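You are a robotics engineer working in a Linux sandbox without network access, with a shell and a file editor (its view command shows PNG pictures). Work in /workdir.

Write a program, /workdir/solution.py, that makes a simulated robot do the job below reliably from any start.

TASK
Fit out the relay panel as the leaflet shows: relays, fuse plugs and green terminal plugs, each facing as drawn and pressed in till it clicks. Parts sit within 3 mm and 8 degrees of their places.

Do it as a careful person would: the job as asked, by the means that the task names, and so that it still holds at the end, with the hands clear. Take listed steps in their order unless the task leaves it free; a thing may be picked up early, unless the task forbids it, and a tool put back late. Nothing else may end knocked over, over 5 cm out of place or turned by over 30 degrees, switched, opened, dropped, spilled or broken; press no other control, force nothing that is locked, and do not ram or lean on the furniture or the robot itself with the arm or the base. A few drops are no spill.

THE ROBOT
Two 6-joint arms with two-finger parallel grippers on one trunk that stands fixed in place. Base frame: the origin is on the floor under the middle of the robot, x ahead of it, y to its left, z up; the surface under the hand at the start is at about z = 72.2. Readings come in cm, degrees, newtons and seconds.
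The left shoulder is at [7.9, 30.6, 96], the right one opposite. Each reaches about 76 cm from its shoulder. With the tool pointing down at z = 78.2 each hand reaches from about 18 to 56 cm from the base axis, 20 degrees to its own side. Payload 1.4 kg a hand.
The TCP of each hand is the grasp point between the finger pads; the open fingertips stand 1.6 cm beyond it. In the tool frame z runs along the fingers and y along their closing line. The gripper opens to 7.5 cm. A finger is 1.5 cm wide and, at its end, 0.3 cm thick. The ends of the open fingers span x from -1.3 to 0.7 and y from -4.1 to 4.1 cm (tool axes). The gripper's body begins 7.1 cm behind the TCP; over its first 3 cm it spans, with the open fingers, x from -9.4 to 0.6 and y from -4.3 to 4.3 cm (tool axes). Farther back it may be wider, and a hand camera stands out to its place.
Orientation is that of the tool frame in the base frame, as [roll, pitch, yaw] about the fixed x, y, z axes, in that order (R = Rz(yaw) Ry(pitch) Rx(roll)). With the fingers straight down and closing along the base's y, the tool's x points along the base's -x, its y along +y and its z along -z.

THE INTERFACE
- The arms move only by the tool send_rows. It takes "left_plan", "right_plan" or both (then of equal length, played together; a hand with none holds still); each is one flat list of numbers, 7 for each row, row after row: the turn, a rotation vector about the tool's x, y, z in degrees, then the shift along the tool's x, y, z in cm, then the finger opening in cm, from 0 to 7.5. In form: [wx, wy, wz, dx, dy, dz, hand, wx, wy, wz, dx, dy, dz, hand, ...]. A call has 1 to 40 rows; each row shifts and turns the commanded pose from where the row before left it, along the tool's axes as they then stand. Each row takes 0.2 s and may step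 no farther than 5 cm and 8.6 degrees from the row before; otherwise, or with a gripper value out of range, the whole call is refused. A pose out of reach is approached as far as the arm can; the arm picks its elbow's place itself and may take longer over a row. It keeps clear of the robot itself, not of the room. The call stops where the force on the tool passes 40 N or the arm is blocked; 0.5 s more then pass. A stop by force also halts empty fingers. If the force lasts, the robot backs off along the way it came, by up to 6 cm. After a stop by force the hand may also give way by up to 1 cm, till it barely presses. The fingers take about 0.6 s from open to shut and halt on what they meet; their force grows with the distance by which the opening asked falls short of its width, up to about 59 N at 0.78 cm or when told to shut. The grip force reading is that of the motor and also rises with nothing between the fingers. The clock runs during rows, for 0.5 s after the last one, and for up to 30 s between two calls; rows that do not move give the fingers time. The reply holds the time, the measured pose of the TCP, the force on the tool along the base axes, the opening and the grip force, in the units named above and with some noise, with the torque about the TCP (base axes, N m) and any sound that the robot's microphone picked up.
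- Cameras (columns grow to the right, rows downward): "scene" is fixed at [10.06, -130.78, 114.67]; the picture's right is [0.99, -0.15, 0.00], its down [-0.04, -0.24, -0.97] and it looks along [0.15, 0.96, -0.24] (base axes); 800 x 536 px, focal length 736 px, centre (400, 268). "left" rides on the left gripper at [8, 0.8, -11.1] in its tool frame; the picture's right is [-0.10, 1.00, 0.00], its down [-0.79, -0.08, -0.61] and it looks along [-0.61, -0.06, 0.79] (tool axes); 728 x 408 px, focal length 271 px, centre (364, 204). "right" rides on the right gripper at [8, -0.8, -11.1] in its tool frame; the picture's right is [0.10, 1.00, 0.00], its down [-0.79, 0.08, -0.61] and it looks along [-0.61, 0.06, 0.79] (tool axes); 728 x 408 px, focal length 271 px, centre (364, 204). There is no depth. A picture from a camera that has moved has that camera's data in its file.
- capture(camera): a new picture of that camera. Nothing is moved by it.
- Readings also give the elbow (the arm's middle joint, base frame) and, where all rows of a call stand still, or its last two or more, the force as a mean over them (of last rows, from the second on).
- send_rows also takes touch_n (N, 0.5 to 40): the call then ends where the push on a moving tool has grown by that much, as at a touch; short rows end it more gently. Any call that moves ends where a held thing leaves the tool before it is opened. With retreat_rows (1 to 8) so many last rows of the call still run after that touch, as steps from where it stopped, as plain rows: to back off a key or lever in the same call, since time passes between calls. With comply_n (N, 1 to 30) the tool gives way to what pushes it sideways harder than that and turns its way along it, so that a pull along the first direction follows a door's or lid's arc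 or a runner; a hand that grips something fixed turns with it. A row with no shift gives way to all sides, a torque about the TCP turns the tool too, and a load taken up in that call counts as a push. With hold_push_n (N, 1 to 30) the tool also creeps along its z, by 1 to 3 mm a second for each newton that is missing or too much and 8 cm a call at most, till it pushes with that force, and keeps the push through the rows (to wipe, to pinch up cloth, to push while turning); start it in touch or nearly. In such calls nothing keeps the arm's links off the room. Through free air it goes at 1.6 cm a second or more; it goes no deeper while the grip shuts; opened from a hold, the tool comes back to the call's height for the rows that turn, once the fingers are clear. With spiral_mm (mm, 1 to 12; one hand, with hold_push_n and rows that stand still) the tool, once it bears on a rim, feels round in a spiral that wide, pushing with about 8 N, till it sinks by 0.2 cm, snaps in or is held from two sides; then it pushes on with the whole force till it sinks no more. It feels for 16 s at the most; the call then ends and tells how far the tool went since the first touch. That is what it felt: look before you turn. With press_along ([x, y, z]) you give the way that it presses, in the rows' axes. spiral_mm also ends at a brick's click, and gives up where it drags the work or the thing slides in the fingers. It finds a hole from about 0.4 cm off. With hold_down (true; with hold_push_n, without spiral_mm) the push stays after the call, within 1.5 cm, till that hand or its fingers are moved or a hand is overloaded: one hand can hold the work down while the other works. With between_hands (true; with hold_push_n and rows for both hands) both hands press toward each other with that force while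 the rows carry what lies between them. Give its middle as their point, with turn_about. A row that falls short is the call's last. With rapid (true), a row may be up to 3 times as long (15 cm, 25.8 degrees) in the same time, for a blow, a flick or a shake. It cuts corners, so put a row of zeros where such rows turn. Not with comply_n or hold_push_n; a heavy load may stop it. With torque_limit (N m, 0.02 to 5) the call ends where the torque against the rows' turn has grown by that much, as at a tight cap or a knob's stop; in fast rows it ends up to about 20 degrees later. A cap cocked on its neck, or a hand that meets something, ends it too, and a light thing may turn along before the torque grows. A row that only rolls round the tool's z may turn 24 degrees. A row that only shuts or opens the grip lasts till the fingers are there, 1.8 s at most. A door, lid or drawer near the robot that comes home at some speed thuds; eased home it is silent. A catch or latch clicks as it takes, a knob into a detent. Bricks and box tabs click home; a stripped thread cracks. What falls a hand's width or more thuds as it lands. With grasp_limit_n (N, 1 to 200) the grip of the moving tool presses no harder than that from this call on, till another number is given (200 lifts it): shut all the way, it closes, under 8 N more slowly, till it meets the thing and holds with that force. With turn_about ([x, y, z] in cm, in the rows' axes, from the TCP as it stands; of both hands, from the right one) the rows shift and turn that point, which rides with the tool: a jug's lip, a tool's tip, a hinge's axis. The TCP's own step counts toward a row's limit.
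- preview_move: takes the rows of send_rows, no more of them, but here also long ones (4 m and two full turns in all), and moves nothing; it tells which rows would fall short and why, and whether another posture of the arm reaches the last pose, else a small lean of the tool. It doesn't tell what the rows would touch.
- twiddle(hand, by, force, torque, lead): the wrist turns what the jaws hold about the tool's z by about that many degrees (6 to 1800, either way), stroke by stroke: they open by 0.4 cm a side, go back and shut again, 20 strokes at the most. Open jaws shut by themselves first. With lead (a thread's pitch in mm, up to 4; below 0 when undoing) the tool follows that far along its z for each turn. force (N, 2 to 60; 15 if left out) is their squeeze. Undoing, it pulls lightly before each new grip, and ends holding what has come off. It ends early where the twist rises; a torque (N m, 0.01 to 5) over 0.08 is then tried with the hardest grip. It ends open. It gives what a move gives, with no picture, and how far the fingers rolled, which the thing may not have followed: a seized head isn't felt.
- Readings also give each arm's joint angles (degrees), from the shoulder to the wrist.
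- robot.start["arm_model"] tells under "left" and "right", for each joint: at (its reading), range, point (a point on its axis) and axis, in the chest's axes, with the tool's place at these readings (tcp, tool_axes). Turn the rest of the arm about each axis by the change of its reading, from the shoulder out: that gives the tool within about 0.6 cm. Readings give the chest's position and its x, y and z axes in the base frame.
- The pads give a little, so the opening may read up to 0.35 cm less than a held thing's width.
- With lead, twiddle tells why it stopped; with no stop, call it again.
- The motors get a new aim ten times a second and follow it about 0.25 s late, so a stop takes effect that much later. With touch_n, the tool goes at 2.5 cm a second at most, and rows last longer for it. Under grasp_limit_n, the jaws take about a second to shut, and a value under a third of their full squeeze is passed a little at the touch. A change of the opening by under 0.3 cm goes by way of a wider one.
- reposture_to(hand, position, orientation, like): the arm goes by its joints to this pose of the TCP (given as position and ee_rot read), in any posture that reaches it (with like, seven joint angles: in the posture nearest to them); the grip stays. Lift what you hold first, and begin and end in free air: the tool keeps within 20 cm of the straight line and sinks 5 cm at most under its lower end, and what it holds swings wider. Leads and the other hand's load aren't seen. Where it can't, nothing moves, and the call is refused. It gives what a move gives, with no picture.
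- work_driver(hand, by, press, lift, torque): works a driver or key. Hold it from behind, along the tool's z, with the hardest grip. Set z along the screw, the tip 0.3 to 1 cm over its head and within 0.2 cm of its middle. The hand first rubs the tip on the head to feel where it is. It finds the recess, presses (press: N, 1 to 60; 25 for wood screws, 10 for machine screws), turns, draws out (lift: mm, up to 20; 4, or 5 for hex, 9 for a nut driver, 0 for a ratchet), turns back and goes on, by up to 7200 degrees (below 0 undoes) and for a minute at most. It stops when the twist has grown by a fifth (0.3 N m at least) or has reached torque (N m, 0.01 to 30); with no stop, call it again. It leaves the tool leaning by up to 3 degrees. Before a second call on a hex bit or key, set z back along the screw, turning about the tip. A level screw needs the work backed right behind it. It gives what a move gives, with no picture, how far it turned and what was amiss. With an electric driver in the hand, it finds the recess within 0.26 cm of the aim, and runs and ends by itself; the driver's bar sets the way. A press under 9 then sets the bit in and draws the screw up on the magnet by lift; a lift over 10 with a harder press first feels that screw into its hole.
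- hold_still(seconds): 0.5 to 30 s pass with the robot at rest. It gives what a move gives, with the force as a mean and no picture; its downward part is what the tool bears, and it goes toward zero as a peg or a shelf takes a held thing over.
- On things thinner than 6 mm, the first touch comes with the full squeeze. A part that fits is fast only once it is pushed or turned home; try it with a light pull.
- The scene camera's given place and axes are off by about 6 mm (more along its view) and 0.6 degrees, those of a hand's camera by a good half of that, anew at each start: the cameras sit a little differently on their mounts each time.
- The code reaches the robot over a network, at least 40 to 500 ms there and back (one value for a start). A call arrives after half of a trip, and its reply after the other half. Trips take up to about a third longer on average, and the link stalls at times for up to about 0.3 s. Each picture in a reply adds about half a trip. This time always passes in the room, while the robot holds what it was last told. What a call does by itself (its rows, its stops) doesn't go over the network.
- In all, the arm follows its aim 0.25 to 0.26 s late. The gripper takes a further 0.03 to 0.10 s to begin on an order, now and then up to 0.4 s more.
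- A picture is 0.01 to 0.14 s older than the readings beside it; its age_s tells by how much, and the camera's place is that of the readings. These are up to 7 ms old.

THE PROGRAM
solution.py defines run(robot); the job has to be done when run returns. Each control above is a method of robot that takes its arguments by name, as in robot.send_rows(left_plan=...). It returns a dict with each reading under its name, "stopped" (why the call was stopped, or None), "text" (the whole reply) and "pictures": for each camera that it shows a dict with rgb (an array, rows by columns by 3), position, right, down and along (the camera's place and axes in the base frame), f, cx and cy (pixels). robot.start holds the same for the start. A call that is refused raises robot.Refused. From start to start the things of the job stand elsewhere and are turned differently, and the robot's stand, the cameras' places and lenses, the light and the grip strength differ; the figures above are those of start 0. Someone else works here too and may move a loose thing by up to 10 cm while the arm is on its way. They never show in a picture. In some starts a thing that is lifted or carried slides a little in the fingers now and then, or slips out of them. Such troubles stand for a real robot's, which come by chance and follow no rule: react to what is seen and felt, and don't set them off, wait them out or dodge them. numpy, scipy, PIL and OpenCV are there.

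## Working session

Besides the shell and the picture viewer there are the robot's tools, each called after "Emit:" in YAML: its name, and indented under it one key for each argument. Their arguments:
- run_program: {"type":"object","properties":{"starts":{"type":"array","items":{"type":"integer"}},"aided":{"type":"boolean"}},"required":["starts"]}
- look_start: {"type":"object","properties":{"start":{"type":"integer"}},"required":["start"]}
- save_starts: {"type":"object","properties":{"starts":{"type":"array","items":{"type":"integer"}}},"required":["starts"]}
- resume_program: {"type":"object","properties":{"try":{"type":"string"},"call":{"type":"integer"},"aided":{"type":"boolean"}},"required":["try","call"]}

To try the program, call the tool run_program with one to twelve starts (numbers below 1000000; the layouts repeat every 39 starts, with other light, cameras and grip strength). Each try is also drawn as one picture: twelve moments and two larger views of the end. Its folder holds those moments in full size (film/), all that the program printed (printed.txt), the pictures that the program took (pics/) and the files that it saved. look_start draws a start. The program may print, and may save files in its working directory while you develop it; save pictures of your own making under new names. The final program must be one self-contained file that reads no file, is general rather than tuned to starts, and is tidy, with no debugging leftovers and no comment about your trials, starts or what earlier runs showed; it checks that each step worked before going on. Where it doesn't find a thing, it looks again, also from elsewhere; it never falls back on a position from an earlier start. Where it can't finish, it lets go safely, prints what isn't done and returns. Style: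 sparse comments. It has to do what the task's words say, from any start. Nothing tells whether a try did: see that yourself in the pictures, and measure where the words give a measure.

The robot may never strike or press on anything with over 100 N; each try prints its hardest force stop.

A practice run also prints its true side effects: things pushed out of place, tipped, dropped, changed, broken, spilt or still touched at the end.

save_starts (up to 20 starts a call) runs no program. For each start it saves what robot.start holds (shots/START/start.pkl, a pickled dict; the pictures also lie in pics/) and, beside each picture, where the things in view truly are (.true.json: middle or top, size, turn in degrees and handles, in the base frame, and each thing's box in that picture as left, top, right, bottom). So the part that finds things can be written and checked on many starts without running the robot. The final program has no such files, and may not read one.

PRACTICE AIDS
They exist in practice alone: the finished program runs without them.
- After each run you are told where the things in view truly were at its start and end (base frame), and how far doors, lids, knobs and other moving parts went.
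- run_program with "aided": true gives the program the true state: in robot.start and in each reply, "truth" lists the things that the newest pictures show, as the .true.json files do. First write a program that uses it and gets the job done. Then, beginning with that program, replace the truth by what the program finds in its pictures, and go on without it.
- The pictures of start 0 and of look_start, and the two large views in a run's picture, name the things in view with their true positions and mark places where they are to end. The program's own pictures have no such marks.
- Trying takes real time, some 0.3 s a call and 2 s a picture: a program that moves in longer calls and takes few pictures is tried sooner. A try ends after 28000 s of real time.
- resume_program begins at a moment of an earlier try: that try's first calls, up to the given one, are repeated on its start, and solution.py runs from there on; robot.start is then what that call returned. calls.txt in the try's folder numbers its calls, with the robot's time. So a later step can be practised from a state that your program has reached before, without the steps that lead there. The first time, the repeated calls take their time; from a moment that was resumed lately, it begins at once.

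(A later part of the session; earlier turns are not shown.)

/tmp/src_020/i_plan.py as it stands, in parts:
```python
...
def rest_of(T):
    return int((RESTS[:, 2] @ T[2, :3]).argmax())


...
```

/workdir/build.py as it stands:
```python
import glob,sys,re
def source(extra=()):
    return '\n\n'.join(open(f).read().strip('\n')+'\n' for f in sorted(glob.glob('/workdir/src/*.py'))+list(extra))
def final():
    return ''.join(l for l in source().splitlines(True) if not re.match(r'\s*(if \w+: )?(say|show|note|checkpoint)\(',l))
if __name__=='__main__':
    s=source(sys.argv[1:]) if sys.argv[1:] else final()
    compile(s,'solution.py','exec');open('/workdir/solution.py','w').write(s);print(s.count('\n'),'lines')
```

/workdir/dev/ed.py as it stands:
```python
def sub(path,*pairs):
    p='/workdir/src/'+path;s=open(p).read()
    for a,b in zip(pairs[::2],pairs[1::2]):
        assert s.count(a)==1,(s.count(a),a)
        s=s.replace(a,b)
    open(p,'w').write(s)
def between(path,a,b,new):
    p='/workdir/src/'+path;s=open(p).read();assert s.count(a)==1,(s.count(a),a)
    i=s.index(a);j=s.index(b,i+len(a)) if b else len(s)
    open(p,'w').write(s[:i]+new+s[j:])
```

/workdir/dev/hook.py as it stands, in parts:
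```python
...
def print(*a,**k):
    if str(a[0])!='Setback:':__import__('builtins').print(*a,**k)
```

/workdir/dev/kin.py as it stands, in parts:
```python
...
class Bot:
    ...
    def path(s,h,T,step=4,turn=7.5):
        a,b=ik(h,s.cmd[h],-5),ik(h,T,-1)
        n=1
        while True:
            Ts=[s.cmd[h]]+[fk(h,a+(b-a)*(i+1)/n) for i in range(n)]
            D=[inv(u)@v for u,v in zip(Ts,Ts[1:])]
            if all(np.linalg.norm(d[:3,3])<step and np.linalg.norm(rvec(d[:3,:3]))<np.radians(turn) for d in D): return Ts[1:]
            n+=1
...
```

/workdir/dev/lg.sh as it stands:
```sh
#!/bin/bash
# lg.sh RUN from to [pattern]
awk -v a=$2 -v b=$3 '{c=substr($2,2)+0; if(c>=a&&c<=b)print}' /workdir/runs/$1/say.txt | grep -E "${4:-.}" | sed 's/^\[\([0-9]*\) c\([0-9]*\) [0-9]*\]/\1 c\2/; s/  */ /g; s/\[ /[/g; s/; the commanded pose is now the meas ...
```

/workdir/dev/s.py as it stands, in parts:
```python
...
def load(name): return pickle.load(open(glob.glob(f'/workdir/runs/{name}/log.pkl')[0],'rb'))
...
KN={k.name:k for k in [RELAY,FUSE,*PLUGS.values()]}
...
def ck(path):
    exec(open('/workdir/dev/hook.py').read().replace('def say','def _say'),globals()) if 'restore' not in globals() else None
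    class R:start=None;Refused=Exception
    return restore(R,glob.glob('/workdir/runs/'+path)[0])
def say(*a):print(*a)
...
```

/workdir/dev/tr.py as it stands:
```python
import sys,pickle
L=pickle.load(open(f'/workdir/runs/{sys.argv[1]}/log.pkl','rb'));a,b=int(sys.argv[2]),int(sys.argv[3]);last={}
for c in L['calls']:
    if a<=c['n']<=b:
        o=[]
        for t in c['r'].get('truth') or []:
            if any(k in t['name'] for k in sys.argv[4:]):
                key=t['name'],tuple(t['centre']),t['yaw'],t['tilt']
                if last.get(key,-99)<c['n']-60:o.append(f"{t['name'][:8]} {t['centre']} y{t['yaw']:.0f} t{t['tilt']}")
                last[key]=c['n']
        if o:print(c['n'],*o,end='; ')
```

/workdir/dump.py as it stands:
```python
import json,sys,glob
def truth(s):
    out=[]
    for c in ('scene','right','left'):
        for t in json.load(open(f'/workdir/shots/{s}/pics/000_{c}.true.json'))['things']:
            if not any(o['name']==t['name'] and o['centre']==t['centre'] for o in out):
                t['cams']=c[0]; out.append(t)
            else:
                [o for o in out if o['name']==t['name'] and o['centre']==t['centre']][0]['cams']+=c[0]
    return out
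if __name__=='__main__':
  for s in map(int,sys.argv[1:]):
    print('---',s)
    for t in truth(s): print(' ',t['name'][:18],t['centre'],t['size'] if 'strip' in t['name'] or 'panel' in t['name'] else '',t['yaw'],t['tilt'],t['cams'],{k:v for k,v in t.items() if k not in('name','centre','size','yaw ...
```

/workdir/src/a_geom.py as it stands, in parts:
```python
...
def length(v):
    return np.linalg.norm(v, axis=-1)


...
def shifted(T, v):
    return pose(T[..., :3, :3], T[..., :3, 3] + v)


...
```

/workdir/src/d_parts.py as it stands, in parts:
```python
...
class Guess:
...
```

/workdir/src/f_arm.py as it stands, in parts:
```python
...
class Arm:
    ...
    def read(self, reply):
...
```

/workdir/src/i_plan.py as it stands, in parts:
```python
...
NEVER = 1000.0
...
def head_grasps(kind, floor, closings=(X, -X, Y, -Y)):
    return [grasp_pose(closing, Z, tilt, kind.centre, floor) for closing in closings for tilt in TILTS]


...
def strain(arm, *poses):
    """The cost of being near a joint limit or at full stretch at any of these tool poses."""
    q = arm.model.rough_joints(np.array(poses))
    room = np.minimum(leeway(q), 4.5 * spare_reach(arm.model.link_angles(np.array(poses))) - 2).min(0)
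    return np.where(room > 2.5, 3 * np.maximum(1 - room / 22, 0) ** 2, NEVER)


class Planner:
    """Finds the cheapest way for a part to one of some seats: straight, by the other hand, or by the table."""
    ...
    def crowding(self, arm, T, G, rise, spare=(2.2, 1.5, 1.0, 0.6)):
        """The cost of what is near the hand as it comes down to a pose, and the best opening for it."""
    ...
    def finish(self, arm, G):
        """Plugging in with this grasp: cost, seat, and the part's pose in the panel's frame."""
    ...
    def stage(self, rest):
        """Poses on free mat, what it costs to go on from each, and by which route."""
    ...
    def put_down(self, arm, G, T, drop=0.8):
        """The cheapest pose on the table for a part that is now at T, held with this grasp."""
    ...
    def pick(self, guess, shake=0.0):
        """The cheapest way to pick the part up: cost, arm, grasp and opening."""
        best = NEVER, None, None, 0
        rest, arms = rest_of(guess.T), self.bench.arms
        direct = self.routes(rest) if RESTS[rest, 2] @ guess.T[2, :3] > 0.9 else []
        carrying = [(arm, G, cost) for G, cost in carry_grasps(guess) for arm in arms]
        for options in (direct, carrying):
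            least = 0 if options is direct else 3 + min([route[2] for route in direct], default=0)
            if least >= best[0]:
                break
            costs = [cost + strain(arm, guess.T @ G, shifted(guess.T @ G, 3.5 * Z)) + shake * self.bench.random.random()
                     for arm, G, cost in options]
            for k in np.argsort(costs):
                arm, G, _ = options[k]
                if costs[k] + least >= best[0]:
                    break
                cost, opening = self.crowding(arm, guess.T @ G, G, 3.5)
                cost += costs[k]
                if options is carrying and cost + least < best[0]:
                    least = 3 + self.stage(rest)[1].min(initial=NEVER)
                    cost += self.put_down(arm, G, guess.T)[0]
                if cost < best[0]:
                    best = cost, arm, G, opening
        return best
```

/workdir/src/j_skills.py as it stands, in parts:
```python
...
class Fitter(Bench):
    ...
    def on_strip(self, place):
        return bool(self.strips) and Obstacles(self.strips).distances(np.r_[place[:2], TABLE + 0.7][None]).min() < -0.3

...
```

```bash
cd /workdir && cat dev/hook.py; cat dev/fk.sh; grep -h "pick left\|pick right" runs/02[89]*/say.txt | sed 's/^.*pick/pick/' | python3 -c "
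import sys,re
n=0;sk=0
for l in sys.stdin:
    v=[float(x) for x in re.findall(r'-?\d+\.?\d*(?:e-?\d+)?',l)]
    n+=1
    if max(abs(x) for x in v[1:4])<.98: sk+=1;print([round(x,2) for x in v])
print(n,sk)"
```

```text
import pickle as _pk, time as _tm, os as _os
np.set_printoptions(precision=2,suppress=True,linewidth=190)
LOG=[];CALLS=[];_snap=Bench.snap;_T0=_tm.process_time();_N=[0]
def _s(self,arm):
    p=_snap(self,arm);p.e=dict(h=arm.name,f=p.f,q=p.q,slack=p.slack,panel=None,camera=p.camera,mount=arm.mount,width=p.width,other=p.other,filled=[s.name for s in self.seats if s.filled],held=[(a.name,a.held.kind.name,a.held.T.copy(),a.tool,a.held.colour) for a in self.arms if a.held]);LOG.append(p.e)
    return p
def note(p,**k):p.e.update(k)
Bench.snap=_s
def say(*a): print(f'[{len(LOG)-1} c{_N[0]} {_tm.process_time()-_T0:.0f}]',*a,file=open('say.txt','a') if _os.path.basename(_os.getcwd())!='tmp' else None)
class Tap:
    def __init__(s,r):s._r=r;s.start=r.start;s.Refused=r.Refused
    def __getattr__(s,n):
        def f(**k):
            _N[0]+=1;r=getattr(s._r,n)(**k)
            CALLS.append(dict(n=_N[0],call=n,pic=len(LOG),args={a:v for a,v in k.items() if not a.endswith('plan')},hands=[a[:-5] for a in k if a.endswith('plan')],aim={a.name:a.aim.copy() for a in s.bench.arms},r={a:v for a,v in r.items() if a!='pictures'}));return r
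        return f
_init=Bench.__init__
def _i(self,robot):
    t=Tap(robot);_init(self,t);t.bench=self;globals()['BENCH']=self
Bench.__init__=_i
def _ids():return {**{k.name:k for k in [RELAY,FUSE,*PLUGS.values()]},**{n:c for n,c in globals().items() if isinstance(c,type) and c.__module__==__name__}}
def _enc(o,memo,ids):
    if id(o) in ids:return ('@id',ids[id(o)])
    if isinstance(o,Tap):return ('@robot',)
    if isinstance(o,Picture):return None
    if type(o).__module__==__name__:
        if id(o) in memo:return ('@ref',id(o))
        memo.add(id(o));return ('@obj',type(o).__name__,id(o),{k:_enc(v,memo,ids) for k,v in vars(o).items()})
    if isinstance(o,(list,tuple)):return type(o)(_enc(v,memo,ids) for v in o)
    if isinstance(o,dict):return {k:_enc(v,memo,ids) for k,v in o.items() if k!='pictures'}
    return o
def _dec(o,memo,tap):
    if isinstance(o,tuple) and o and isinstance(o[0],str) and o[0][:1]=='@':
        if o[0]=='@id':return _ids()[o[1]]
        if o[0]=='@robot':return tap
        if o[0]=='@ref':return memo[o[1]]
        x=memo[o[2]]=object.__new__(_ids()[o[1]]);vars(x).update(_dec(o[3],memo,tap));return x
    if isinstance(o,(list,tuple)):return type(o)(_dec(v,memo,tap) for v in o)
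    if isinstance(o,dict):return {k:_dec(v,memo,tap) for k,v in o.items()}
    return o
def checkpoint(b,tag,*more):
    say('ck',tag);_pk.dump(_enc((b,*more),set(),{id(v):k for k,v in _ids().items()}),open(f'ck{_N[0]}.pkl','wb'))
def restore(robot,path):
    t=Tap(robot);x=_dec(_pk.load(open(path,'rb')),{},t);t.bench=globals()['BENCH']=x[0];return x
def save(b,**k):
    _pk.dump(dict(pics=LOG,calls=CALLS,
      views=b.calibration.views,places=b.calibration.places,mounts=[a.mount for a in b.arms],errors=[a.model.errors for a in b.arms],sheet=b.sheet,strips=b.strips,**k),open('log.pkl','wb'))
def show(p,tag,colour,g,*more):
    note(p,fit=(g[0].kind.name,g[0].T),tag=tag,colour=colour)
    say(tag,colour,[(x.kind.name[:5],rest_of(x.T),round(float(x.cost),1)) for x in g[:2]] if len(g)>1 else '','snug %.2f'%snugness(g[0].kind,g[0].T,p,colour) if tag!='held' else '',*more)
_run=run
def run(robot):
    try:_run(robot)
    finally:save(BENCH);say('end; MB',__import__('resource').getrusage(0).ru_maxrss//1024)
def where(e):return ' '.join(f.name+(':%d'%f.lineno if not isinstance(e,Trouble) or f.name in('hand_over','pick','plug_in','reach_round') else '') for f in __import__('traceback').extract_tb(e.__traceback__)[1:])
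def print(*a,**k):
    if str(a[0])!='Setback:':__import__('builtins').print(*a,**k)
#!/bin/bash
# fk.sh "layouts A" "layouts B"
cd /workdir; export OPENBLAS_NUM_THREADS=1; python3 build.py dev/hook.py >/dev/null
python3 dev/fake.py $1 > /tmp/a.txt 2>&1 & python3 dev/fake.py $2 > /tmp/b.txt 2>&1; wait
cat /tmp/a.txt /tmp/b.txt | grep -E "seated|Error" | cut -c1-230 | uniq | head -${3:-14}
[10.0, 0.95, -0.0, -0.31, 0.19, -0.79, 0.59, 3.34]
[6.6, -0.95, -0.31, 0.0, 0.11, -0.34, -0.93, 5.16]
[11.16, -0.31, -0.95, -0.02, -0.78, 0.27, -0.56, 5.65]
[10.89, -0.31, -0.95, -0.02, -0.78, 0.27, -0.56, 5.63]
[12.6, -0.31, -0.95, -0.01, -0.78, 0.26, -0.57, 5.58]
[3.93, -0.31, -0.95, -0.02, 0.2, -0.05, -0.98, 5.62]
[6.04, -0.95, -0.31, -0.0, -0.11, 0.34, -0.93, 5.17]
[10.12, 0.0, 0.95, 0.31, 0.72, -0.21, 0.66, 6.04]
[8.17, -0.95, 0.0, -0.31, 0.11, -0.93, -0.35, 5.42]
[6.99, -0.95, -0.0, -0.31, 0.12, -0.93, -0.36, 5.42]
[7.89, 0.95, 0.04, 0.31, -0.04, -0.97, 0.25, 5.47]
324 11
```

```bash
cd /workdir && cat src/h_world.py
```

```text
# ---------------------------------------------------------------- the bench and what is on it

class Seat:
    def __init__(self, name, colour, kind, place):
        self.name, self.colour, self.kind, self.T = name, colour, kind, pose(p=place)
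        self.filled = self.clicked = False


def leaflet_steps():
    relays = [Seat(f"K{k + 1}", colour, RELAY, (x, 4, 4))
              for k, (x, colour) in enumerate(zip(SOCKET_X, ("orange", "blue", "blue", "orange", "purple")))]
    fuses = [Seat("F1", "red", FUSE, (-9.2, -4.2, 3.7)), Seat("F2", "yellow", FUSE, (-5.4, -4.2, 3.7))]
    plugs = [Seat(f"X{k + 1}", "green", PLUGS[ways], (x, -4.5, 3.62))
             for k, (x, ways) in enumerate(((-0.6, 3), (3.7, 5), (8.3, 4)))]
    return [relays, fuses, plugs]


class Loose:
    """A loose part: its colour, where it was seen, and how it lies once it has been examined."""

    def __init__(self, colour, place, votes=0, guess=None):
        self.colour, self.place, self.votes, self.guess = colour, place, votes, guess
        self.weight, self.tries = 0.0, 0

    @property
    def box(self):
        if self.guess:
            return self.guess.T, self.guess.kind.bounds
        half = np.array([2, 2, 2.4 if KINDS[self.colour][0] is RELAY else 1.6])
        return pose(p=self.place), [-half, half]


SHEET = pose(turn(X, 63.2))
SHEET_SWATCHES = [
    ("light", apply(SHEET, grid(np.linspace(-20, 20, 11), (0.8,), (0,))), 1),
    ("light", apply(SHEET, grid((-20.2, 20.2), (4, 8, 12, 17, 22), (0,))), 1),
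    ("mat", apply(SHEET, grid(np.linspace(-18, 18, 5), (3, 10, 20), (0,))), -1),
    ("mat", grid(np.linspace(-20, 20, 11), (-1.2,), (0,)), 1.5),
    ("mat", apply(SHEET, grid((-22.5, 22.5), (0, 3, 6), (0,))), 0.7)]
CHART_STEP = 0.4
CHART = grid(np.arange(170), np.arange(310), (0,)).reshape(170, 310, 3) * CHART_STEP + (14, -62, TABLE)


class Chart:
    """The table from above: where a colour is seen up to a height. Near and new pictures count most."""

    def __init__(self, colour, height):
        self.colour, self.height = colour, height
        self.share, self.weight = np.zeros((2,) + CHART.shape[:2])

    def add(self, picture, telling):
        foot, top = [picture.project(CHART + Z * height) for height in (0, self.height)]
        rays, share = CHART - picture.camera[:3, 3], picture.share(self.colour)
        weight = sample(picture.clear * telling, top) * sample(picture.clear * telling, foot)
        weight = weight * (30 * rays[..., 2] / length(rays) ** 2) ** 4
        self.weight = np.clip(self.weight, 1e-3, 1.5) + weight
        self.share += (np.minimum(sample(share, foot), sample(share, top)) - self.share) * weight / self.weight


class Bench:
    def __init__(self, robot):
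        self.robot = robot
        self.arms = [Arm(robot, name) for name in SIDES]
        for arm in self.arms:
            arm.pair = self.arms
        self.calibration = Calibration([arm.model for arm in self.arms])
        self.steps = leaflet_steps()
        self.seats = sum(self.steps, [])
        self.loose, self.strips, self.fallen = [], [], set()
        self.sheet, self.calibrated = None, False
        self.bare, self.pink = Chart("mat", 0), Chart("pink", 1.3)
        self.random = np.random.default_rng(1)

    def other(self, arm):
        return self.arms[arm is self.arms[0]]

    def obstacles(self, arm=None, without=None):
        """All that is in the way, with the other arm if an arm is named."""
        items = [(pose(p=TABLE * Z), [(-200, -200, -20), (200, 200, 0)]),
                 (pose(p=self.arms[0].model.shoulder * (1, 0, 1)), [(-30, -45, -11.5), (9.5, 45, -6)]),
                 (pose(p=TABLE * Z), [(82, -80, 0), (120, 80, 14)])]
        items += self.strips + [part.box for part in self.loose if part is not without]
        if self.sheet is not None:
            items.append((self.sheet @ SHEET, [(-21.5, -0.3, -25), (21.5, 30.2, 0.4)]))
        if len(self.calibration.places):
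            panel = self.calibration.panel
            items += [(panel, [b[0] * (1, 1, 0), b[1]]) for b in PANEL.boxes if b[1, 2] - b[0, 2] > 0.05]
            items += [(panel @ seat.T, seat.kind.bounds) for seat in self.seats if seat.filled and seat is not without]
        return Obstacles(items + (arm_boxes(self.other(arm)) if arm else []))

    def travel(self, arm, goal):
        obstacles = self.obstacles(arm)
        way = find_way(arm, goal, obstacles, 1.8) or find_way(arm, goal, obstacles, 0.6)
        if way is None:
            raise Trouble("no free way")
        before = way[-2] if len(way) > 1 else arm.q
        ease = min(0.5, 0.03 / (np.abs(way[-1] - before).max() + 1e-9))
        arm.follow([*way[:-1], way[-1] + ease * (before - way[-1]), way[-1]])

    def park(self, arm):
        if length(arm.rest[:3, 3] - arm.tool[:3, 3]) > 6:
            try:
                self.travel(arm, arm.rest)
            except Trouble:
                for hand in self.other(arm), arm:
                    self.travel(hand, hand.rest)
            arm.repose(arm.q)

    def clear_for(self, arm):
        self.park(self.other(arm))
        return arm

    def snap(self, arm):
        reply = self.robot.capture(camera=arm.name)
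        arm.heard += str(reply.get("heard", ""))
        picture = Picture(reply["pictures"][arm.name], arm.tool @ arm.mount, arm.mount, arm.opening)
        picture.arm, picture.q, picture.slack, picture.panel = arm, arm.q, arm.slack, None
        picture.steady, other = np.abs(arm.aim - arm.q).max() < 0.08, self.other(arm)
        picture.other = np.vstack([moved(other.tool, hand_balls(other, other.opening)), link_balls(other, other.tool)])
        return picture

    def fitted_boxes(self):
        return [apply(seat.T, seat.kind.corners[0] * 1.1) for seat in self.seats if seat.filled]

    def without_parts(self, picture, fitted=True):
        """The picture with the other arm and the held and fitted parts masked."""
        picture = picture.copy()
        picture.hide_balls(picture.other)
        for arm in self.arms:
            if arm.held:
                picture.hide(apply(arm.tool @ arm.held.T, grid(*arm.held.kind.bounds.T)))
        for corners in self.fitted_boxes() if fitted else ():
            picture.hide(apply(self.calibration.panel, corners))
        return picture

    def measure_panel(self, picture, search=False):
        """Finds the panel in a picture and learns from it; picture.panel is then the panel as that arm has it."""
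        arm, calibration = picture.arm, self.calibration
        state = arm.model, picture.q, picture.slack, arm.mount
        picture.camera = arm.model.tool(picture.q, picture.slack) @ arm.mount
        camera, information, count, share = None, None, 0, 0
        if calibration.views[self.arms.index(arm)]:
            view, (expected, spread) = self.without_parts(picture), calibration.expect(*state)
            for radii in ((7, 5, 3, 2, 2), (16, 12, 9, 6, 4, 3, 2, 2)):
                result = track_panel(view, expected, expected, np.linalg.inv(spread) / 4, radii)
                if result[2] >= 60 and (result[3] > share + 0.03 or not count):
                    camera, information, count, share = result
                if count < 90 or share > 0.66:
                    break
        picture.telling = count > 0
        if share < (0.68 if self.calibrated else 0.8) and (search or count >= 220) and picture.camera[2, 3] > TABLE + 11:
            result = search_panel(self.without_parts(picture, fitted=False), self.fitted_boxes())
            from_above = unit(result[0][:3, 3])[2] > 0.35
            if from_above and result[2] >= 180 and result[3] > max(share + (0.12 if self.calibrated else 0.03), 0.64):
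                camera, information, count, share = result
        note(picture, count=count, share=share, found=False)
        if share < 0.38:
            return False
        change = twist_between(calibration.panel, picture.camera @ inv(camera)) if self.calibrated else np.zeros(6)
        moved = length(change[3:5]) + 10 * abs(change[2]) > 0.9
        sure = count >= (180 if moved else 90) and share > (0.6 if count >= 220 else 0.7)
        if not sure and (moved or not self.calibrated):
            return False
        if moved: say('PANEL MOVED', change, count, share)
        if sure and picture.steady:
            calibration.add(*state, camera, information, moved)
        picture.camera = arm.model.tool(picture.q, picture.slack) @ arm.mount
        picture.panel = picture.camera @ inv(camera)
        note(picture, camera=picture.camera, panel=picture.panel, found=True)
        return True

    def look(self, arm, search=False, touching=False):
        picture = self.snap(arm)
        picture.steady &= not touching
        self.measure_panel(picture, search)
        return picture

    def viewpoint(self, arm, target, distance, preference, margin=2.0, lean=12):
        """A free tool pose that shows the target, cheapest by preference(joint angles, lines of sight)."""
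        yaw, pitch, roll = self.random.uniform((-180, -45, -lean), (180, 25, lean), (900, 3)).T
        R = turn(Z, yaw) @ DOWN @ turn(X, roll) @ turn(Y, pitch)
        sight = arm.mount[:3, :3] @ unit(np.array([0, -0.36, 1]))
        obstacles = self.obstacles(arm)
        for extra in (0, 3, 7, 12):
            poses = pose(R, target - R @ (arm.mount[:3, 3] + sight * (distance + extra)))
            q = arm.model.rough_joints(poses)
            usable = np.flatnonzero((leeway(q) > 8) & (spare_reach(q) > 2) & (R[:, 2] @ sight < -0.4))
            for k in usable[np.argsort(preference(q[usable], R[usable] @ sight))][:60]:
                line = np.linspace(apply(poses[k], arm.mount[:3, 3]), target, 12)[:8]
                if clearance(arm, poses[k], arm.grip, obstacles, arm.held) > margin and obstacles.gap(balls_at(line, 1.5)) > 0:
                    return poses[k]
        raise Trouble("nowhere to look from")

    def overview(self, arm):
        pictures, arm.grip = [], 7.5
        for x, y, z, yaw, pitch in ((25, 36, 25, -10, 0), (26, 10, 25, -20, 0), (40, 16, 26, 10, -12),
                                    (44, 40, 25, 25, -12), (46, 32, 23, -80, -12), (27, 41, 25, 15, 0)):
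            T = pose(turn(Z, yaw * arm.side) @ DOWN @ turn(Y, pitch), (x, y * arm.side, TABLE + z))
            with suppress(Trouble):
                if self.calibrated:
                    self.travel(arm, nudged(T, self.random.uniform(-1, 1, 6) * (0.1, 0.05, 0.6, 2, 4, 1)))
                else:
                    arm.follow([arm.model.joints(T).clip(LOWER + 0.05, UPPER - 0.05)], still=2)
            pictures.append(self.snap(arm))
        return pictures

    def calibrate(self, arm, pictures):
        """Views the panel in postures that differ as much as they can."""
        views = self.calibration.views[self.arms.index(arm)]

        def novelty(q, sight):
            seen = np.array([view[0] for view in views] or [arm.q])
            return 2 * np.maximum(sight[:, 2] + 0.75, 0) - length((q[:, None] - seen) * (1, 1, 1, 1, 1.5, 0.6)).min(1)

        for distance in (32, 30, 28, 26, 24, 24, 30, 27, 29, 25):
            if len(views) < 7:
                margin = 2.5 if len(views) > 2 else 3.9
                self.travel(arm, self.viewpoint(arm, apply(self.calibration.panel, 2 * Z), distance, novelty, margin, 25))
                pictures.append(self.look(arm, search=True))
                say('discord', round(self.calibration.discord()))
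                while len(views) > 1 and self.calibration.discord() > 60:
                    self.calibration.forget_oldest(arm.model)
        if len(views) < 4:
            raise Trouble("the panel is not seen well enough")
        for picture in pictures:
            if picture.arm is arm and picture.panel is None:
                self.measure_panel(picture)

    def get_bearings(self):
        """Learns how the cameras and arms truly lie; gives the pictures taken."""
        self.calibration, pictures = Calibration([arm.model for arm in self.arms]), []
        for arm in self.arms:
            own = self.overview(arm)
            pictures += own
            arm.mount = fit_mount(own, arm.side)
            for picture in own:
                picture.mask_hand(arm.mount)
            any(self.measure_panel(picture, search=True) for picture in own[1:] + own[:1])
        if not len(self.calibration.places):
            raise Trouble("the panel is not found")
        self.find_sheet(pictures)
        for arm in self.arms:
            try:
                self.calibrate(arm, pictures)
            finally:
                self.park(arm)
        self.calibrated = True
        return pictures

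    def find_panel(self, arm):
        """Looks for the panel from farther and farther above where it last stood."""
        for distance in (26, 32, 32, 38):
            target = apply(self.calibration.panel, self.random.uniform(-0.5, 0.5, 3) * (distance - 24) * (1, 1, 0))
            self.travel(arm, self.viewpoint(arm, target, distance, lambda q, sight: sight[:, 2] + 0.1 * length(q - arm.q), 3))
            if self.look(arm, search=True).panel is not None:
                return

    def survey(self):
        """Looks over the whole table from both hands."""
        if self.calibrated:
            pictures = sum((self.overview(self.clear_for(arm)) for arm in self.arms), [])
            if not any([self.measure_panel(picture) for picture in pictures]):
                any(self.measure_panel(picture, search=True) for picture in pictures[::-1])
        else:
            pictures = self.get_bearings()
        self.find_sheet(pictures)
        self.loose = []
        for picture in sorted(pictures, key=lambda picture: picture.camera[2, 2]):
            self.note_parts(picture)

    def find_sheet(self, pictures):
        for picture in pictures:
            picture.camera = picture.arm.model.tool(picture.q, picture.slack) @ picture.arm.mount

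        def score(placings):
            return sum(likeness(picture, SHEET_SWATCHES, placings) for picture in pictures)

        placings = flat_pose(grid(np.arange(40, 95, 1.5), np.arange(-30, 31, 4), np.arange(-120, -59, 6)))
        self.sheet, _ = climb(score, placings[score(placings).argmax()], (0, 0, 0.05, 2, 1, 0))

    def note_ground(self, picture):
        self.bare.add(picture, 1.05 - picture.share("dark"))
        self.pink.add(picture, 0.15 + picture.share("mat") + picture.share("pink"))
        mask = cv2.morphologyEx((self.pink.share > 0.4).astype(np.uint8), cv2.MORPH_CLOSE, np.ones((3, 3)))
        self.strips = []
        for outline in cv2.findContours(mask, cv2.RETR_EXTERNAL, cv2.CHAIN_APPROX_NONE)[0]:
            if cv2.contourArea(outline) * CHART_STEP ** 2 > 20:
                (x, y), (a, b), yaw = cv2.minAreaRect(CHART[outline[:, 0, 1], outline[:, 0, 0], :2].astype(np.float32))
                self.strips.append((flat_pose((x, y, yaw)), [(-a / 2, -b / 2, 0), (a / 2, b / 2, 1.4)]))

    def on_panel(self, place):
        return (np.abs(apply(inv(self.calibration.panel), place)[:2]) < (12, 8)).all()

    def on_mat(self, place):
        x, y, _ = apply(inv(self.sheet), place)
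        return 16 < place[0] < 80 and abs(place[1]) < 62 and (abs(x) > 21 or y < 0) and not self.on_panel(place)

    def is_fitted(self, place):
        return any(length(apply(self.calibration.panel @ seat.T, seat.kind.centre) - place) < 1.5 for seat in self.seats if seat.filled)

    def note_fall(self, colour, place):
        self.fallen.add(colour)
        self.loose.insert(0, Loose(colour, np.r_[place[:2], TABLE + 1.2 + 2 * self.on_panel(place)], 3))

    def sightings(self, picture, colour):
        """Where a picture shows loose parts of a colour: on the mat, and also on the panel if one has fallen."""
        places = list(filter(self.on_mat, spot_parts(picture, colour)))
        if colour in self.fallen and picture.panel is not None:
            picture = picture.copy()
            for corners in PANEL.corners[np.isin(PANEL.materials[:-1], (GREEN, BOARD))] if colour == "green" else ():
                picture.hide(apply(picture.panel, corners))
            places += filter(self.on_panel, spot_parts(picture, colour, True))
        return places

    def note_parts(self, picture, known=None):
        """Brings the list of loose parts up to date with a picture."""
        picture = self.without_parts(picture)
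        if known:
            picture.hide(known.guess.corners)
        else:
            self.note_ground(picture)
        for colour in KINDS:
            parts = [part for part in self.loose if part.colour == colour and part is not known]
            for place in self.sightings(picture, colour):
                part = min(parts, key=lambda part: length((part.place - place)[:2]), default=None)
                if part is None or length((part.place - place)[:2]) > 3:
                    part = Loose(colour, place)
                    self.loose.append(part)
                else:
                    parts.remove(part)
                ray = place - picture.camera[:3, 3]
                whole = picture.sees(place + grid((-2, 2), (-2, 2), (0,))).all()
                weight = (ray[2] / length(ray) ** 2) ** 4 * (1 if whole else 0.02)
                part.weight, part.votes = min(part.weight, 30.0 ** -4) + weight, min(part.votes + 1, 4)
                if part.guess is None:
                    part.place = part.place + (place - part.place) * weight / part.weight
            for part in parts:
                spots = part.place + grid((-0.6, 0.6), (-0.6, 0.6), (0,))
                if picture.sees(spots).all() and sample(picture.share("mat"), picture.project(spots)).min() > 0.6:
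                    part.votes -= 4 if length(part.place - picture.camera[:3, 3]) < 30 else 2
        self.loose = [part for part in self.loose if part.votes > 0]

    def free_spots(self, without=None):
        """Places on the bare mat with room around them, and how much room."""
        bare = np.pad(self.bare.share > 0.5, 1).astype(np.uint8)
        room = cv2.distanceTransform(bare, cv2.DIST_L2, 3)[1:-1:7, 1:-1:7].ravel() * CHART_STEP
        spots = CHART[::7, ::7].reshape(-1, 3) + 0.5 * Z
        room = np.minimum(room, self.obstacles(without=without).distances(spots)[1:].min(0))
        keep = (room > 3.5) & (spots[:, 0] > 26) & (spots[:, 0] < 58) & (np.abs(spots[:, 1]) < 45)
        return spots[keep], room[keep]
```

```bash
cd /workdir && cp -r src /tmp/src_029 && python3 - <<'E'
import sys;sys.path[:0]=['/workdir/dev']
from ed import *
sub('i_plan.py','''                if options is carrying and cost + least < best[0]:
                    least = 3 + self.stage(rest)[1].min(initial=NEVER)
''','''                if cost + least >= best[0]:
                    continue
                if options is carrying:
                    least = 3 + self.stage(rest)[1].min(initial=NEVER)
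''')
E
cat > dev/pk.py <<'E'
exec(open('/workdir/dev/s.py').read())
import re
def picks(run):
    d=glob.glob(f'/workdir/runs/{run}')[0];L=pickle.load(open(d+'/log.pkl','rb'));c=None
    for l in open(d+'/say.txt'):
        m=re.match(r'\[(\d+) c(\d+) \d+\] (.*)',l)
        if not m:continue
        if m[3].startswith('ck pick'):c=int(m[2])
        if m[3].startswith('pick '):yield d,c,L['pics'][int(m[1])],m[3]
if __name__=='__main__':
  for run in sorted(glob.glob('/workdir/runs/'+sys.argv[1])):
    for d,c,e,l in picks(run.split('/')[-1]):
        v=[float(x) for x in re.findall(r'-?\d+\.?\d*(?:e-?\d+)?',l)]
        if len(sys.argv)>2 and max(abs(x) for x in v[1:4])>.98:continue
        b,part,seats=ck(f"{run.split('/')[-1]}/ck{c}.pkl")
        part.guess=Guess(KN[e['fit'][0]],e['fit'][1]);part.place=part.guess.centre;t=time.time()
        cost,arm,G,op=Planner(b,part.guess.kind,seats,part).pick(part.guess)
        print(run[-12:],c,part.guess.kind.name[:5],'rest',rest_of(part.guess.T),'strip' if b.on_strip(part.place) else '',part.place.round(1),'| old',np.round(v[:4],2),'| new',round(cost,1),arm and (arm.name,G[:3,1].round(2),G[:3,2].round(2),round(op,1)),'%.1fs'%(time.time()-t))
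E
export OPENBLAS_NUM_THREADS=1; python3 dev/pk.py '02[89]*' skew 2>&1 | sed 's/array//g; s/  */ /g' | cut -c1-220
```

```text
Traceback (most recent call last):
 File "/workdir/dev/pk.py", line 18, in <module>
 print(run[-12:],c,part.guess.kind.name[:5],'rest',rest_of(part.guess.T),'strip' if b.on_strip(part.place) else '',part.place.round(1),'| old',np.round(v[:4],2),'| new',round(cost,1),arm and (arm.name,G[:3,1].round(2),G[
 ~~~^^^^^^
TypeError: 'function' object is not subscriptable
```

```bash
cd /workdir && sed -i 's/\brun\b/rn/g' dev/pk.py; export OPENBLAS_NUM_THREADS=1; python3 dev/pk.py '02[89]*' skew 2>&1 | sed 's/array//g; s/  */ /g' | cut -c1-220
```

```text
/028_start42 383 4 way rest 1 [ 63.5 -36.7 73. ] | old [10. 0.95 -0. -0.31] | new 11.3 ('right', ([-0., -0., -1.]), ([ 0.61, -0.79, 0. ]), np.float64(4.8)) 0.9s
/028_start46 105 relay rest 0 [33.8 30.4 74.5] | old [ 6.6 -0.95 -0.31 0. ] | new 8.6 ('left', ([-0.95, -0.31, 0. ]), ([ 0.06, -0.18, -0.98]), np.float64(5.2)) 2.0s
/028_start92 173 relay rest 0 strip [69.8 49.1 75.6] | old [11.16 -0.31 -0.95 -0.02] | new 11.1 ('left', ([-0.31, -0.95, -0.02]), ([-0.78, 0.27, -0.56]), np.float64(5.6)) 1.0s
/028_start92 186 relay rest 0 strip [69.8 49.2 75.5] | old [10.89 -0.31 -0.95 -0.02] | new 10.9 ('left', ([-0.31, -0.95, -0.02]), ([-0.78, 0.27, -0.56]), np.float64(5.6)) 0.9s
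/028_start92 200 relay rest 0 strip [69.9 49.3 75.5] | old [12.6 -0.31 -0.95 -0.01] | new 10.8 ('left', ([-0.31, -0.95, -0.01]), ([-0.78, 0.26, -0.57]), np.float64(5.6)) 0.9s
/029_start47 102 relay rest 0 strip [34.1 43.1 75.3] | old [ 3.93 -0.31 -0.95 -0.02] | new 6.4 ('left', ([0.31, 0.95, 0.02]), ([ 0. , 0.02, -1. ]), np.float64(5.6)) 1.2s
/029_start55 126 relay rest 0 [43.2 36.6 74.6] | old [ 6.04 -0.95 -0.31 -0. ] | new 8.7 ('left', ([-0.95, -0.31, -0. ]), ([ 0.01, -0.01, -1. ]), np.float64(5.2)) 1.4s
/029_start57 217 fuse rest 2 [ 54.9 -14.6 73. ] | old [10.12 0. 0.95 0.31] | new 12.3 ('right', ([0. , 0.31, 0.95]), ([ 0.86, -0.49, 0.16]), np.float64(6.2)) 1.2s
/029_start57 440 5 way rest 1 [29.4 4.2 73. ] | old [ 8.17 -0.95 0. -0.31] | new 3.5 ('right', ([-1., 0., 0.]), ([ 0. , -0.93, -0.37]), np.float64(4.7)) 0.3s
/029_start57 495 5 way rest 1 [29.4 4.1 73. ] | old [ 6.99 -0.95 -0. -0.31] | new 3.5 ('right', ([-1., 0., 0.]), ([ 0. , -0.93, -0.37]), np.float64(4.7)) 0.3s
/029_start57 507 5 way rest 1 [29.3 4.2 73. ] | old [7.89 0.95 0.04 0.31] | new 3.1 ('right', ([-1., 0., 0.]), ([ 0. , -0.93, -0.37]), np.float64(4.7)) 0.3s
```

```bash
cd /workdir && export OPENBLAS_NUM_THREADS=1; cat > /tmp/t.py <<'E'
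import sys;sys.argv=['x','none']
exec(open('/workdir/dev/pk.py').read())
for rn,cc in (('029_start47',102),('029_start55',126),('028_start46',105)):
  for d,c,e,l in picks(rn):
    if c!=cc:continue
    b,part,seats=ck(f"{rn}/ck{c}.pkl")
    part.guess=Guess(KN[e['fit'][0]],e['fit'][1]);part.place=part.guess.centre
    print(rn,part.place,np.degrees(np.arctan2(part.guess.T[1,0],part.guess.T[0,0])))
    print([(p.colour,p.place.round(1).tolist(),p.votes,p.guess is not None) for p in b.loose if length(p.place-part.place)<12])
    P=Planner(b,part.guess.kind,seats,part);g=part.guess
    for arm in b.arms[:1]:
        for G in head_grasps(g.kind,1.1)[::10]:
            print(G[:3,1],strain(arm,g.T@G,shifted(g.T@G,3.5*Z)),P.crowding(arm,g.T@G,G,3.5),P.finish(arm,G)[0],P.put_down(arm,G,g.T)[0])
E
python3 /tmp/t.py | sed 's/np.float64//g' | cut -c1-250
```

```text
029_start47 [34.09 43.06 75.27] -65.70872555576587
[('blue', [34.1, 43.1, 75.3], 4, True), ('blue', [34.2, 46.4, 74.8], 1, False)]
[1. 0. 0.] 1000.0 (1000.0, 0) 0.0 3.2167643884635
[-1. -0. -0.] 0.0 (1000.0, 0) 2.1045210616503387 3.2167643884635
[0. 1. 0.] 0.0 (1000.0, 0) 0.014176650551028193 3.2723679453810743
[-0. -1. -0.] 0.0 (1000.0, 0) 1000.0 3.2167643884635
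029_start55 [43.23 36.59 74.56] -18.892127207332276
[('purple', [43.2, 36.6, 74.6], 4, True), ('blue', [43.7, 37.5, 74.8], 2, False)]
[1. 0. 0.] 2.036070747599625 (1000.0, 0) 0.0 3.1876384620641103
[-1. -0. -0.] 0.0 (1000.0, 0) 1000.0 3.1876384620641103
[0. 1. 0.] 0.0 (1000.0, 0) 1.168131455965669 3.1876384620641103
[-0. -1. -0.] 1000.0 (1000.0, 0) 0.0 3.1876384620641103
028_start46 [33.79 30.4  74.51] -150.10383156315746
[('purple', [33.8, 30.4, 74.5], 4, True), ('blue', [32.6, 31.1, 74.8], 2, False)]
[1. 0. 0.] 1.5061371762498723 (1000.0, 0) 0.0 3.1784707125526666
[-1. -0. -0.] 0.0 (1000.0, 0) 1.7438223945983107 3.1784707125526666
[0. 1. 0.] 1000.0 (1000.0, 0) 1000.0 3.1784707125526666
[-0. -1. -0.] 0.0 (1000.0, 0) 0.0 3.2070067486556533
```

```bash
cd /workdir && export OPENBLAS_NUM_THREADS=1; for r in runs/02[789]*; do python3 - $r <<'E'
import sys,pickle,numpy as np
try:L=pickle.load(open(sys.argv[1]+'/log.pkl','rb'))
except Exception:sys.exit()
f={};l={}
for c in L['calls']:
    for t in c['r'].get('truth') or []:
        if 'strip' in t['name'] or 'panel' in t['name']:f.setdefault(t['name'],t);l[t['name']]=t
o=[(k,round(float(np.linalg.norm(np.subtract(l[k]['centre'],f[k]['centre']))),1),l[k]['yaw']-f[k]['yaw']) for k in f]
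o=[x for x in o if x[1]>.4 or abs(x[2])>2]
if o:print(sys.argv[1][5:],o)
E
done; grep -n "def spot_parts" -A32 src/d_parts.py; W=150 dev/lg.sh 029_start57 0 1000 'MOVED|TROUBLE|SEATED'; python3 dev/tr.py 029_start57 0 1000 panel | cut -c1-900
```

```text
027_start53 [('relay strip', 3.0, -17.0)]
028_start42 [('relay panel', 5.5, -7.0)]
028_start92 [('relay strip', 8.6, -19.0)]
029_start47 [('relay strip', 6.6, -63.0)]
029_start57 [('relay panel', 3.1, -4.0)]
44:def spot_parts(picture, colour, on_panel=False):
45-    """Rough places of blobs that could be a part of this colour."""
46-    relay = KINDS[colour][0] is RELAY
47-    mask = ((picture.share(colour) > 0.5) & (picture.clear > 0)).astype(np.uint8)
48-    mask = cv2.morphologyEx(cv2.morphologyEx(mask, cv2.MORPH_OPEN, np.ones((3, 3))), cv2.MORPH_CLOSE, np.ones((3, 3)))
49-    count, labels, stats, middles = cv2.connectedComponentsWithStats(mask)
50-    places = []
51-    for k in range(1, count):
52-        left, top, width, height, area = stats[k]
53-        place = picture.on_level(middles[k] + 0.5, TABLE + (3.2 if on_panel else 2.6 if relay else 0.8))
54-        local = apply(inv(picture.camera), place)
55-        size = area * local[2] ** 3 / length(local) / picture.f ** 2
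56-        if area < 25 or length(local) > 60 or not (2.5 if relay else 1.5) < size < 32:
57-            continue
58-        window = np.s_[max(top - 6, 0):top + height + 6, max(left - 6, 0):left + width + 6]
59-        blob = (labels[window] == k).astype(np.uint8)
60-        ring = cv2.dilate(blob, np.ones((11, 11))) > cv2.dilate(blob, np.ones((5, 5)))
61-        if on_panel or (picture.share("mat")[window] + picture.share("pink")[window])[ring].mean() > 0.3:
62-            places.append(place)
63-    return places
64-
65-
66-def window_round(picture, place, reach):
67-    local = apply(inv(picture.camera), place)
68-    half = int(reach * picture.f * length(local) / max(local[2], 5) ** 2)
69-    left, top = (picture.pixels(local) - half).astype(int)
70-    return np.stack(np.meshgrid(left + np.arange(2 * half), top + np.arange(2 * half)), -1) + 0.5
71-
72-
73-def match_outlines(picture, colour, guesses, place, reach=1.5, facing=False):
74-    """Slides each guess, level or facing the camera, to where its outline covers the colour best."""
75-    window = window_round(picture, place, 3 + reach)
76-    share = sample(np.where(picture.clear, picture.share(colour), 0.4), window, 0.4)
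29 c68 TROUBLE it does not lie as it seemed to pick:1987
33 c80 PANEL MOVED [-0. 0. -0.06 1.46 2.61 0.08] 390 0.8897435897435897
36 c91 SEATED K5
46 c128 SEATED K2
52 c148 SEATED K4
60 c173 SEATED K3
61 c177 TROUBLE the part is no longer there pick:1971 examine
65 c188 PANEL MOVED [0.01 0.01 0.05 -1.78 -2.39 -0.2 ] 286 0.7832167832167832
76 c217 SEATED K1
89 c253 PANEL MOVED [-0. 0. -0.05 1.3 2.37 0.15] 424 0.9575471698113207
93 c266 SEATED F2
99 c285 PANEL MOVED [-0.01 0.02 0.05 -1.77 -3.31 -0.27] 345 0.863768115942029
105 c308 SEATED F1
106 c310 TROUBLE the part is no longer there pick:1971 examine
107 c312 TROUBLE the part is no longer there pick:1971 examine
108 c314 TROUBLE the part is no longer there pick:1971 examine
109 c316 TROUBLE the part is no longer there pick:1971 examine
123 c355 PANEL MOVED [0. 0. -0.05 1.57 2.62 0.15] 471 0.9745222929936306
126 c366 SEATED X1
134 c398 PANEL MOVED [0. -0.01 0.05 -1.04 -2.44 0.27] 299 0.9331103678929766
142 c430 TROUBLE it does not lie as it seemed to pick:1987
143 c432 TROUBLE the part is no longer there pick:1971 examine
145 c438 PANEL MOVED [0. -0. -0.05 1.25 2.37 -0.02] 248 0.9596774193548387
146 c440 TROUBLE it does not look like the part pick:1971 examine
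149 c448 TROUBLE it does not lie as it seemed to pick:1987
150 c450 TROUBLE the part is no longer there pick:1971 examine
162 c495 SEATED X3
165 c503 TROUBLE it does not lie as it seemed to pick:1987
166 c507 TROUBLE the part is no longer there pick:1971 examine
173 c531 TROUBLE the part is no longer there pick:1971 examine
174 c535 TROUBLE the part is no longer there pick:1971 examine
175 c539 TROUBLE the part is no longer there pick:1971 examine
182 c560 TROUBLE the other hand does not see the part well carry_on hand_over:2045
191 c592 SEATED X2
1 relay pa [46.4, 8.1, 74.2] y91 t0; 51 relay pa [43.7, 9.6, 74.2] y87 t0; 
```

```bash
cd /workdir && cat src/e_calib.py; W=150 dev/lg.sh 029_start57 0 80;  python3 dev/tr.py 028_start92 0 1000 "relay strip"| cut -c1-600; echo; W=170 dev/lg.sh 028_start92 173 215; python3 dev/tr.py 028_start42 0 1000 "panel"| cut -c1-600;
```

```text
# ---------------------------------------------------------------- what the readings really mean

class ArmModel:
    """Turns motor readings into the true tool pose and back."""

    # Per joint: offset, sag under load, slack taken up by load, slack taken up by motion; then the shoulder's twist.
    SPREAD = np.r_[np.radians([2.5, 1.3, 1.3, 2.8, 2.2, 2.2, 0.01, 0.06, 0.08, 0.15, 0.15, 0.01,
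                               0.01, 0.01, 0.01, 0.3, 0.2, 0.01, 0.12, 0.05, 0.05, 0.1, 0.2, 0.2,
                               0.3, 1.0, 0.01]), 0.5, 0.5, 0.5]

    def __init__(self, shoulder):
        self.shoulder = np.asarray(shoulder, float)
        self.errors = np.zeros(len(self.SPREAD))

    @staticmethod
    def causes(q, slack):
        load = gravity_torque(q)
        return np.stack([np.ones_like(q), load, np.tanh(load / 0.3), slack * np.ones_like(q)], -2)

    def joint_error(self, q, slack):
        return (self.causes(q, slack) * self.errors[:24].reshape(4, 6)).sum(-2)

    @property
    def base(self):
        return nudged(pose(p=self.shoulder), self.errors[24:])

    def tool(self, q, slack=0):
        return self.base @ forward(q + self.joint_error(q, slack))

    def link_angles(self, T):
        return inverse(inv(self.base) @ T)

    def rough_joints(self, T):
        return self.link_angles(T) - self.joint_error(np.radians([0, 45, -10, 50, 0, 0]), 0)

    def joints(self, T, slack=0):
        return self.link_angles(T) - self.joint_error(np.nan_to_num(self.rough_joints(T)), slack)

    def sensitivity(self, q, slack, mount):
        """Twist of the camera for each error, and the covariance of what no error explains."""
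        links = q + self.joint_error(q, slack)
        camera = forward(links) @ mount
        J, R = jacobian(links, camera), camera[..., :3, :3]
        by_joint = (J[..., None, :] * self.causes(q, slack)[..., None, :, :]).reshape(q.shape[:-1] + (6, 24))
        by_base = np.block([[R, np.cross(np.eye(3), camera[..., None, :3, 3]) @ R], [0 * R, R]])
        wobble = J * np.radians([0.1, 0.06, 0.06, 0.12, 0.15, 0.15])
        noise = wobble @ np.swapaxes(wobble, -1, -2) + np.linalg.inv(stiffness(0.1, 0.04))
        return np.concatenate([by_joint, np.swapaxes(by_base, -1, -2)], -1), noise


class Calibration:
    """The errors of both arms and the places where the panel has stood, from all views of the panel."""

    def __init__(self, models):
        self.models, self.views = models, [[] for _ in models]
        self.places, self.covariance = np.zeros((0, 3)), None
        for model in models:
            model.errors[:] = 0

    @property
    def panel(self):
        return flat_pose(self.places[-1])

    def linearise(self, model, q, slack, mount, stand=-1):
        camera, panel = model.tool(q, slack) @ mount, flat_pose(self.places[stand])
        by_arm, noise = model.sensitivity(q, slack, mount)
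        R, swing = camera[..., :3, :3], np.cross(Z, (camera - panel)[..., :3, 3])
        by_place = np.zeros(q.shape[:-1] + (6, 3))
        by_place[..., 3:, 0], by_place[..., 3:, 1] = -R[..., 0, :], -R[..., 1, :]
        by_place[..., 2] = -np.radians(np.concatenate([R[..., 2, :], (swing[..., None, :] @ R)[..., 0, :]], -1))
        blocks = [by_arm * (other is model) for other in self.models]
        blocks += [by_place * chosen[stand, None, None] for chosen in np.eye(len(self.places))]
        return inv(panel) @ camera, np.concatenate(blocks, -1), noise

    def expect(self, model, q, slack, mount):
        """The camera in the panel's frame, and the covariance of that guess."""
        camera, J, noise = self.linearise(model, q, slack, mount)
        return camera, J @ self.covariance @ J.T + noise

    def add(self, model, q, slack, mount, camera, information, moved):
        if moved or not len(self.places):
            T = model.tool(q, slack) @ mount @ inv(camera)
            self.places = np.vstack([self.places, np.r_[T[:2, 3], np.degrees(np.arctan2(T[1, 0], T[0, 0]))]])
        spread = np.linalg.inv(information + stiffness(20, 20))
        self.views[self.models.index(model)].append([q, slack, mount, camera, spread, len(self.places) - 1])
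        for _ in range(5 if min(map(len, self.views)) < 6 else 2):
            self.improve()

    def forget_oldest(self, model):
        del self.views[self.models.index(model)][0]
        for _ in range(5):
            self.improve()

    def misses(self):
        """For each arm's views: how the camera depends on the unknowns, its miss, and the weight of that."""
        for model, views in zip(self.models, self.views):
            if views:
                q, slack, mounts, seen, spread, stands = map(np.array, zip(*views))
                camera, J, noise = self.linearise(model, q, slack, mounts[-1], stands)
                yield J, twist_between(camera, seen), np.linalg.inv(noise + spread)

    def discord(self):
        return max(np.einsum("ni,nij,nj->n", miss, W, miss).max() for _, miss, W in self.misses())

    def improve(self):
        H = np.diag(np.r_[np.tile(ArmModel.SPREAD, 2), np.full(self.places.size, 1000.0)] ** -2)
        g = -H @ np.r_[self.models[0].errors, self.models[1].errors, np.zeros(self.places.size)]
        for J, miss, W in self.misses():
            if len(J) > 3:
                W = W / np.sqrt(1 + np.einsum("ni,nij,nj->n", miss, W, miss) / 12)[:, None, None]
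            weighted = (W @ J).reshape(-1, len(g))
            H += J.reshape(-1, len(g)).T @ weighted
            g += miss.ravel() @ weighted
        self.covariance = np.linalg.inv(H)
        *by_arm, by_place = np.split(self.covariance @ g, len(ArmModel.SPREAD) * np.array([1, 2]))
        for model, step in zip(self.models, by_arm):
            model.errors += step
        self.places += by_place.reshape(-1, 3)
12 c28 discord 0
13 c30 discord 0
14 c32 discord 1
15 c34 discord 1
16 c36 discord 2
17 c38 discord 2
18 c42 discord 2
19 c44 discord 2
20 c46 discord 2
21 c48 discord 2
22 c50 discord 2
23 c52 discord 2546
24 c54 discord 3
25 c56 discord 3
26 c58 discord 3
27 c60 discord 3
27 c62 ck pick
28 c64 examine orange [('relay', 0, 0.9), ('relay', 0, 4.8)] snug 0.93 [29.68 -6.11 74.52]
28 c64 pick left 0.25371723439788507 [-0. -1. -0.] [0. 0. -1.] 5.0
29 c68 review orange snug 0.35 [-2.11 1.88 0.02]
29 c68 TROUBLE it does not lie as it seemed to pick:1987
29 c69 ck pick
30 c71 examine purple [('relay', 0, 0.8), ('relay', 4, 4.8)] snug 0.91 [25.26 32.57 74.74]
30 c71 pick left 0.3225941601128961 [0. 1. 0.] [-0.21 0. -0.98] 5.0
31 c73 review purple snug 0.92 [-0.03 -0.05 -0.01]
31 c75 reached [-0.05 0.13 0.1 ] [0. 0. 0.]
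31 c76 shut 2.73 2.7000000000043713 relay
32 c78 held purple 0.89 [0.69 -0.54 0.08] [0.02 -0.01 0. ] 2.73
32 c78 next [0.3 1000. 3.1]
33 c80 PANEL MOVED [-0. 0. -0.06 1.46 2.61 0.08] 390 0.8897435897435897
33 c80 held purple 0.88 [0.01 0.1 -0.04] [-0. 0.01 -0. ] 2.73
33 c80 sight [0.54 -0.31 2.96 -1.56 -1.84 5.21] [-0.03 -0.03 0.03]
1 relay st [62.0, 42.3, 72.9] y-116 t0; 208 relay st [61.9, 42.4, 72.9] y-117 t0; 209 relay st [60.1, 42.7, 73.9] y-124 t4; 211 relay st [53.5, 43.7, 72.9] y-135 t0; 

60 c173 SEATED K3
60 c173 ck pick
61 c175 examine blue [('relay', 0, 2.3), ('relay', 5, 4.8)] snug 0.71 [69.62 48.88 75.46]
62 c177 examine blue [('relay', 0, 4.1), ('relay', 5, 7.4)] snug 0.88 [69.83 49.11 75.58]
62 c177 pick left 11.162990950069034 [-0.31 -0.95 -0.02] [-0.78 0.27 -0.56] 5.64632542744312
63 c179 review blue snug 0.86 [-0.22 0.06 -0.14]
63 c183 reached [0.19 -0.11 0.04] [0.25 0.24 0.45]
63 c184 shut 3.13 2.7000000000024706 relay
63 c186 TROUBLE the grasp missed pick:1985
63 c186 ck pick
64 c188 examine blue [('relay', 0, 1.4), ('relay', 0, 3.8)] snug 0.82 [69.91 49.26 75.39]
65 c190 examine blue [('relay', 0, 3.2), ('relay', 5, 8.3)] snug 0.86 [69.81 49.21 75.46]
65 c190 pick left 10.890442328952894 [-0.31 -0.95 -0.02] [-0.78 0.27 -0.56] 5.6310415546084975
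66 c192 review blue snug 0.81 [-0.13 -0.06 -0.03]
66 c197 reached [-0.12 -0.05 -0.05] [0.19 0.33 0.43]
66 c198 shut 3.22 2.700000000002454 relay
66 c200 TROUBLE the grasp missed pick:1985
66 c200 ck pick
67 c202 examine blue [('relay', 0, 1.3), ('relay', 0, 3.9)] snug 0.87 [69.89 49.25 75.5 ]
67 c202 pick left 12.601438495561723 [-0.31 -0.95 -0.01] [-0.78 0.26 -0.57] 5.579518001490291
68 c204 review blue snug 0.83 [-0.16 -0.17 -0.07]
68 c207 reached [-0.15 -0.15 0.06] [0.47 0.06 0.54]
68 c208 shut 2.92 2.7000000000023063 relay
69 c210 held blue 0.71 [-0.06 -0.2 -0.14] [0.14 -0.04 -0.11] 2.74
69 c210 next [1000. 1000. 3.6]
69 c210 put down [44.8 38.8 73. ]
70 c212 held blue 0.61 [0.19 -0.11 -0.17] [-0.05 -0.01 0.2 ] 2.74
1 relay pa [43.5, -5.5, 74.2] y11 t0; 35 relay pa [43.3, 0.0, 74.2] y4 t0; 
```

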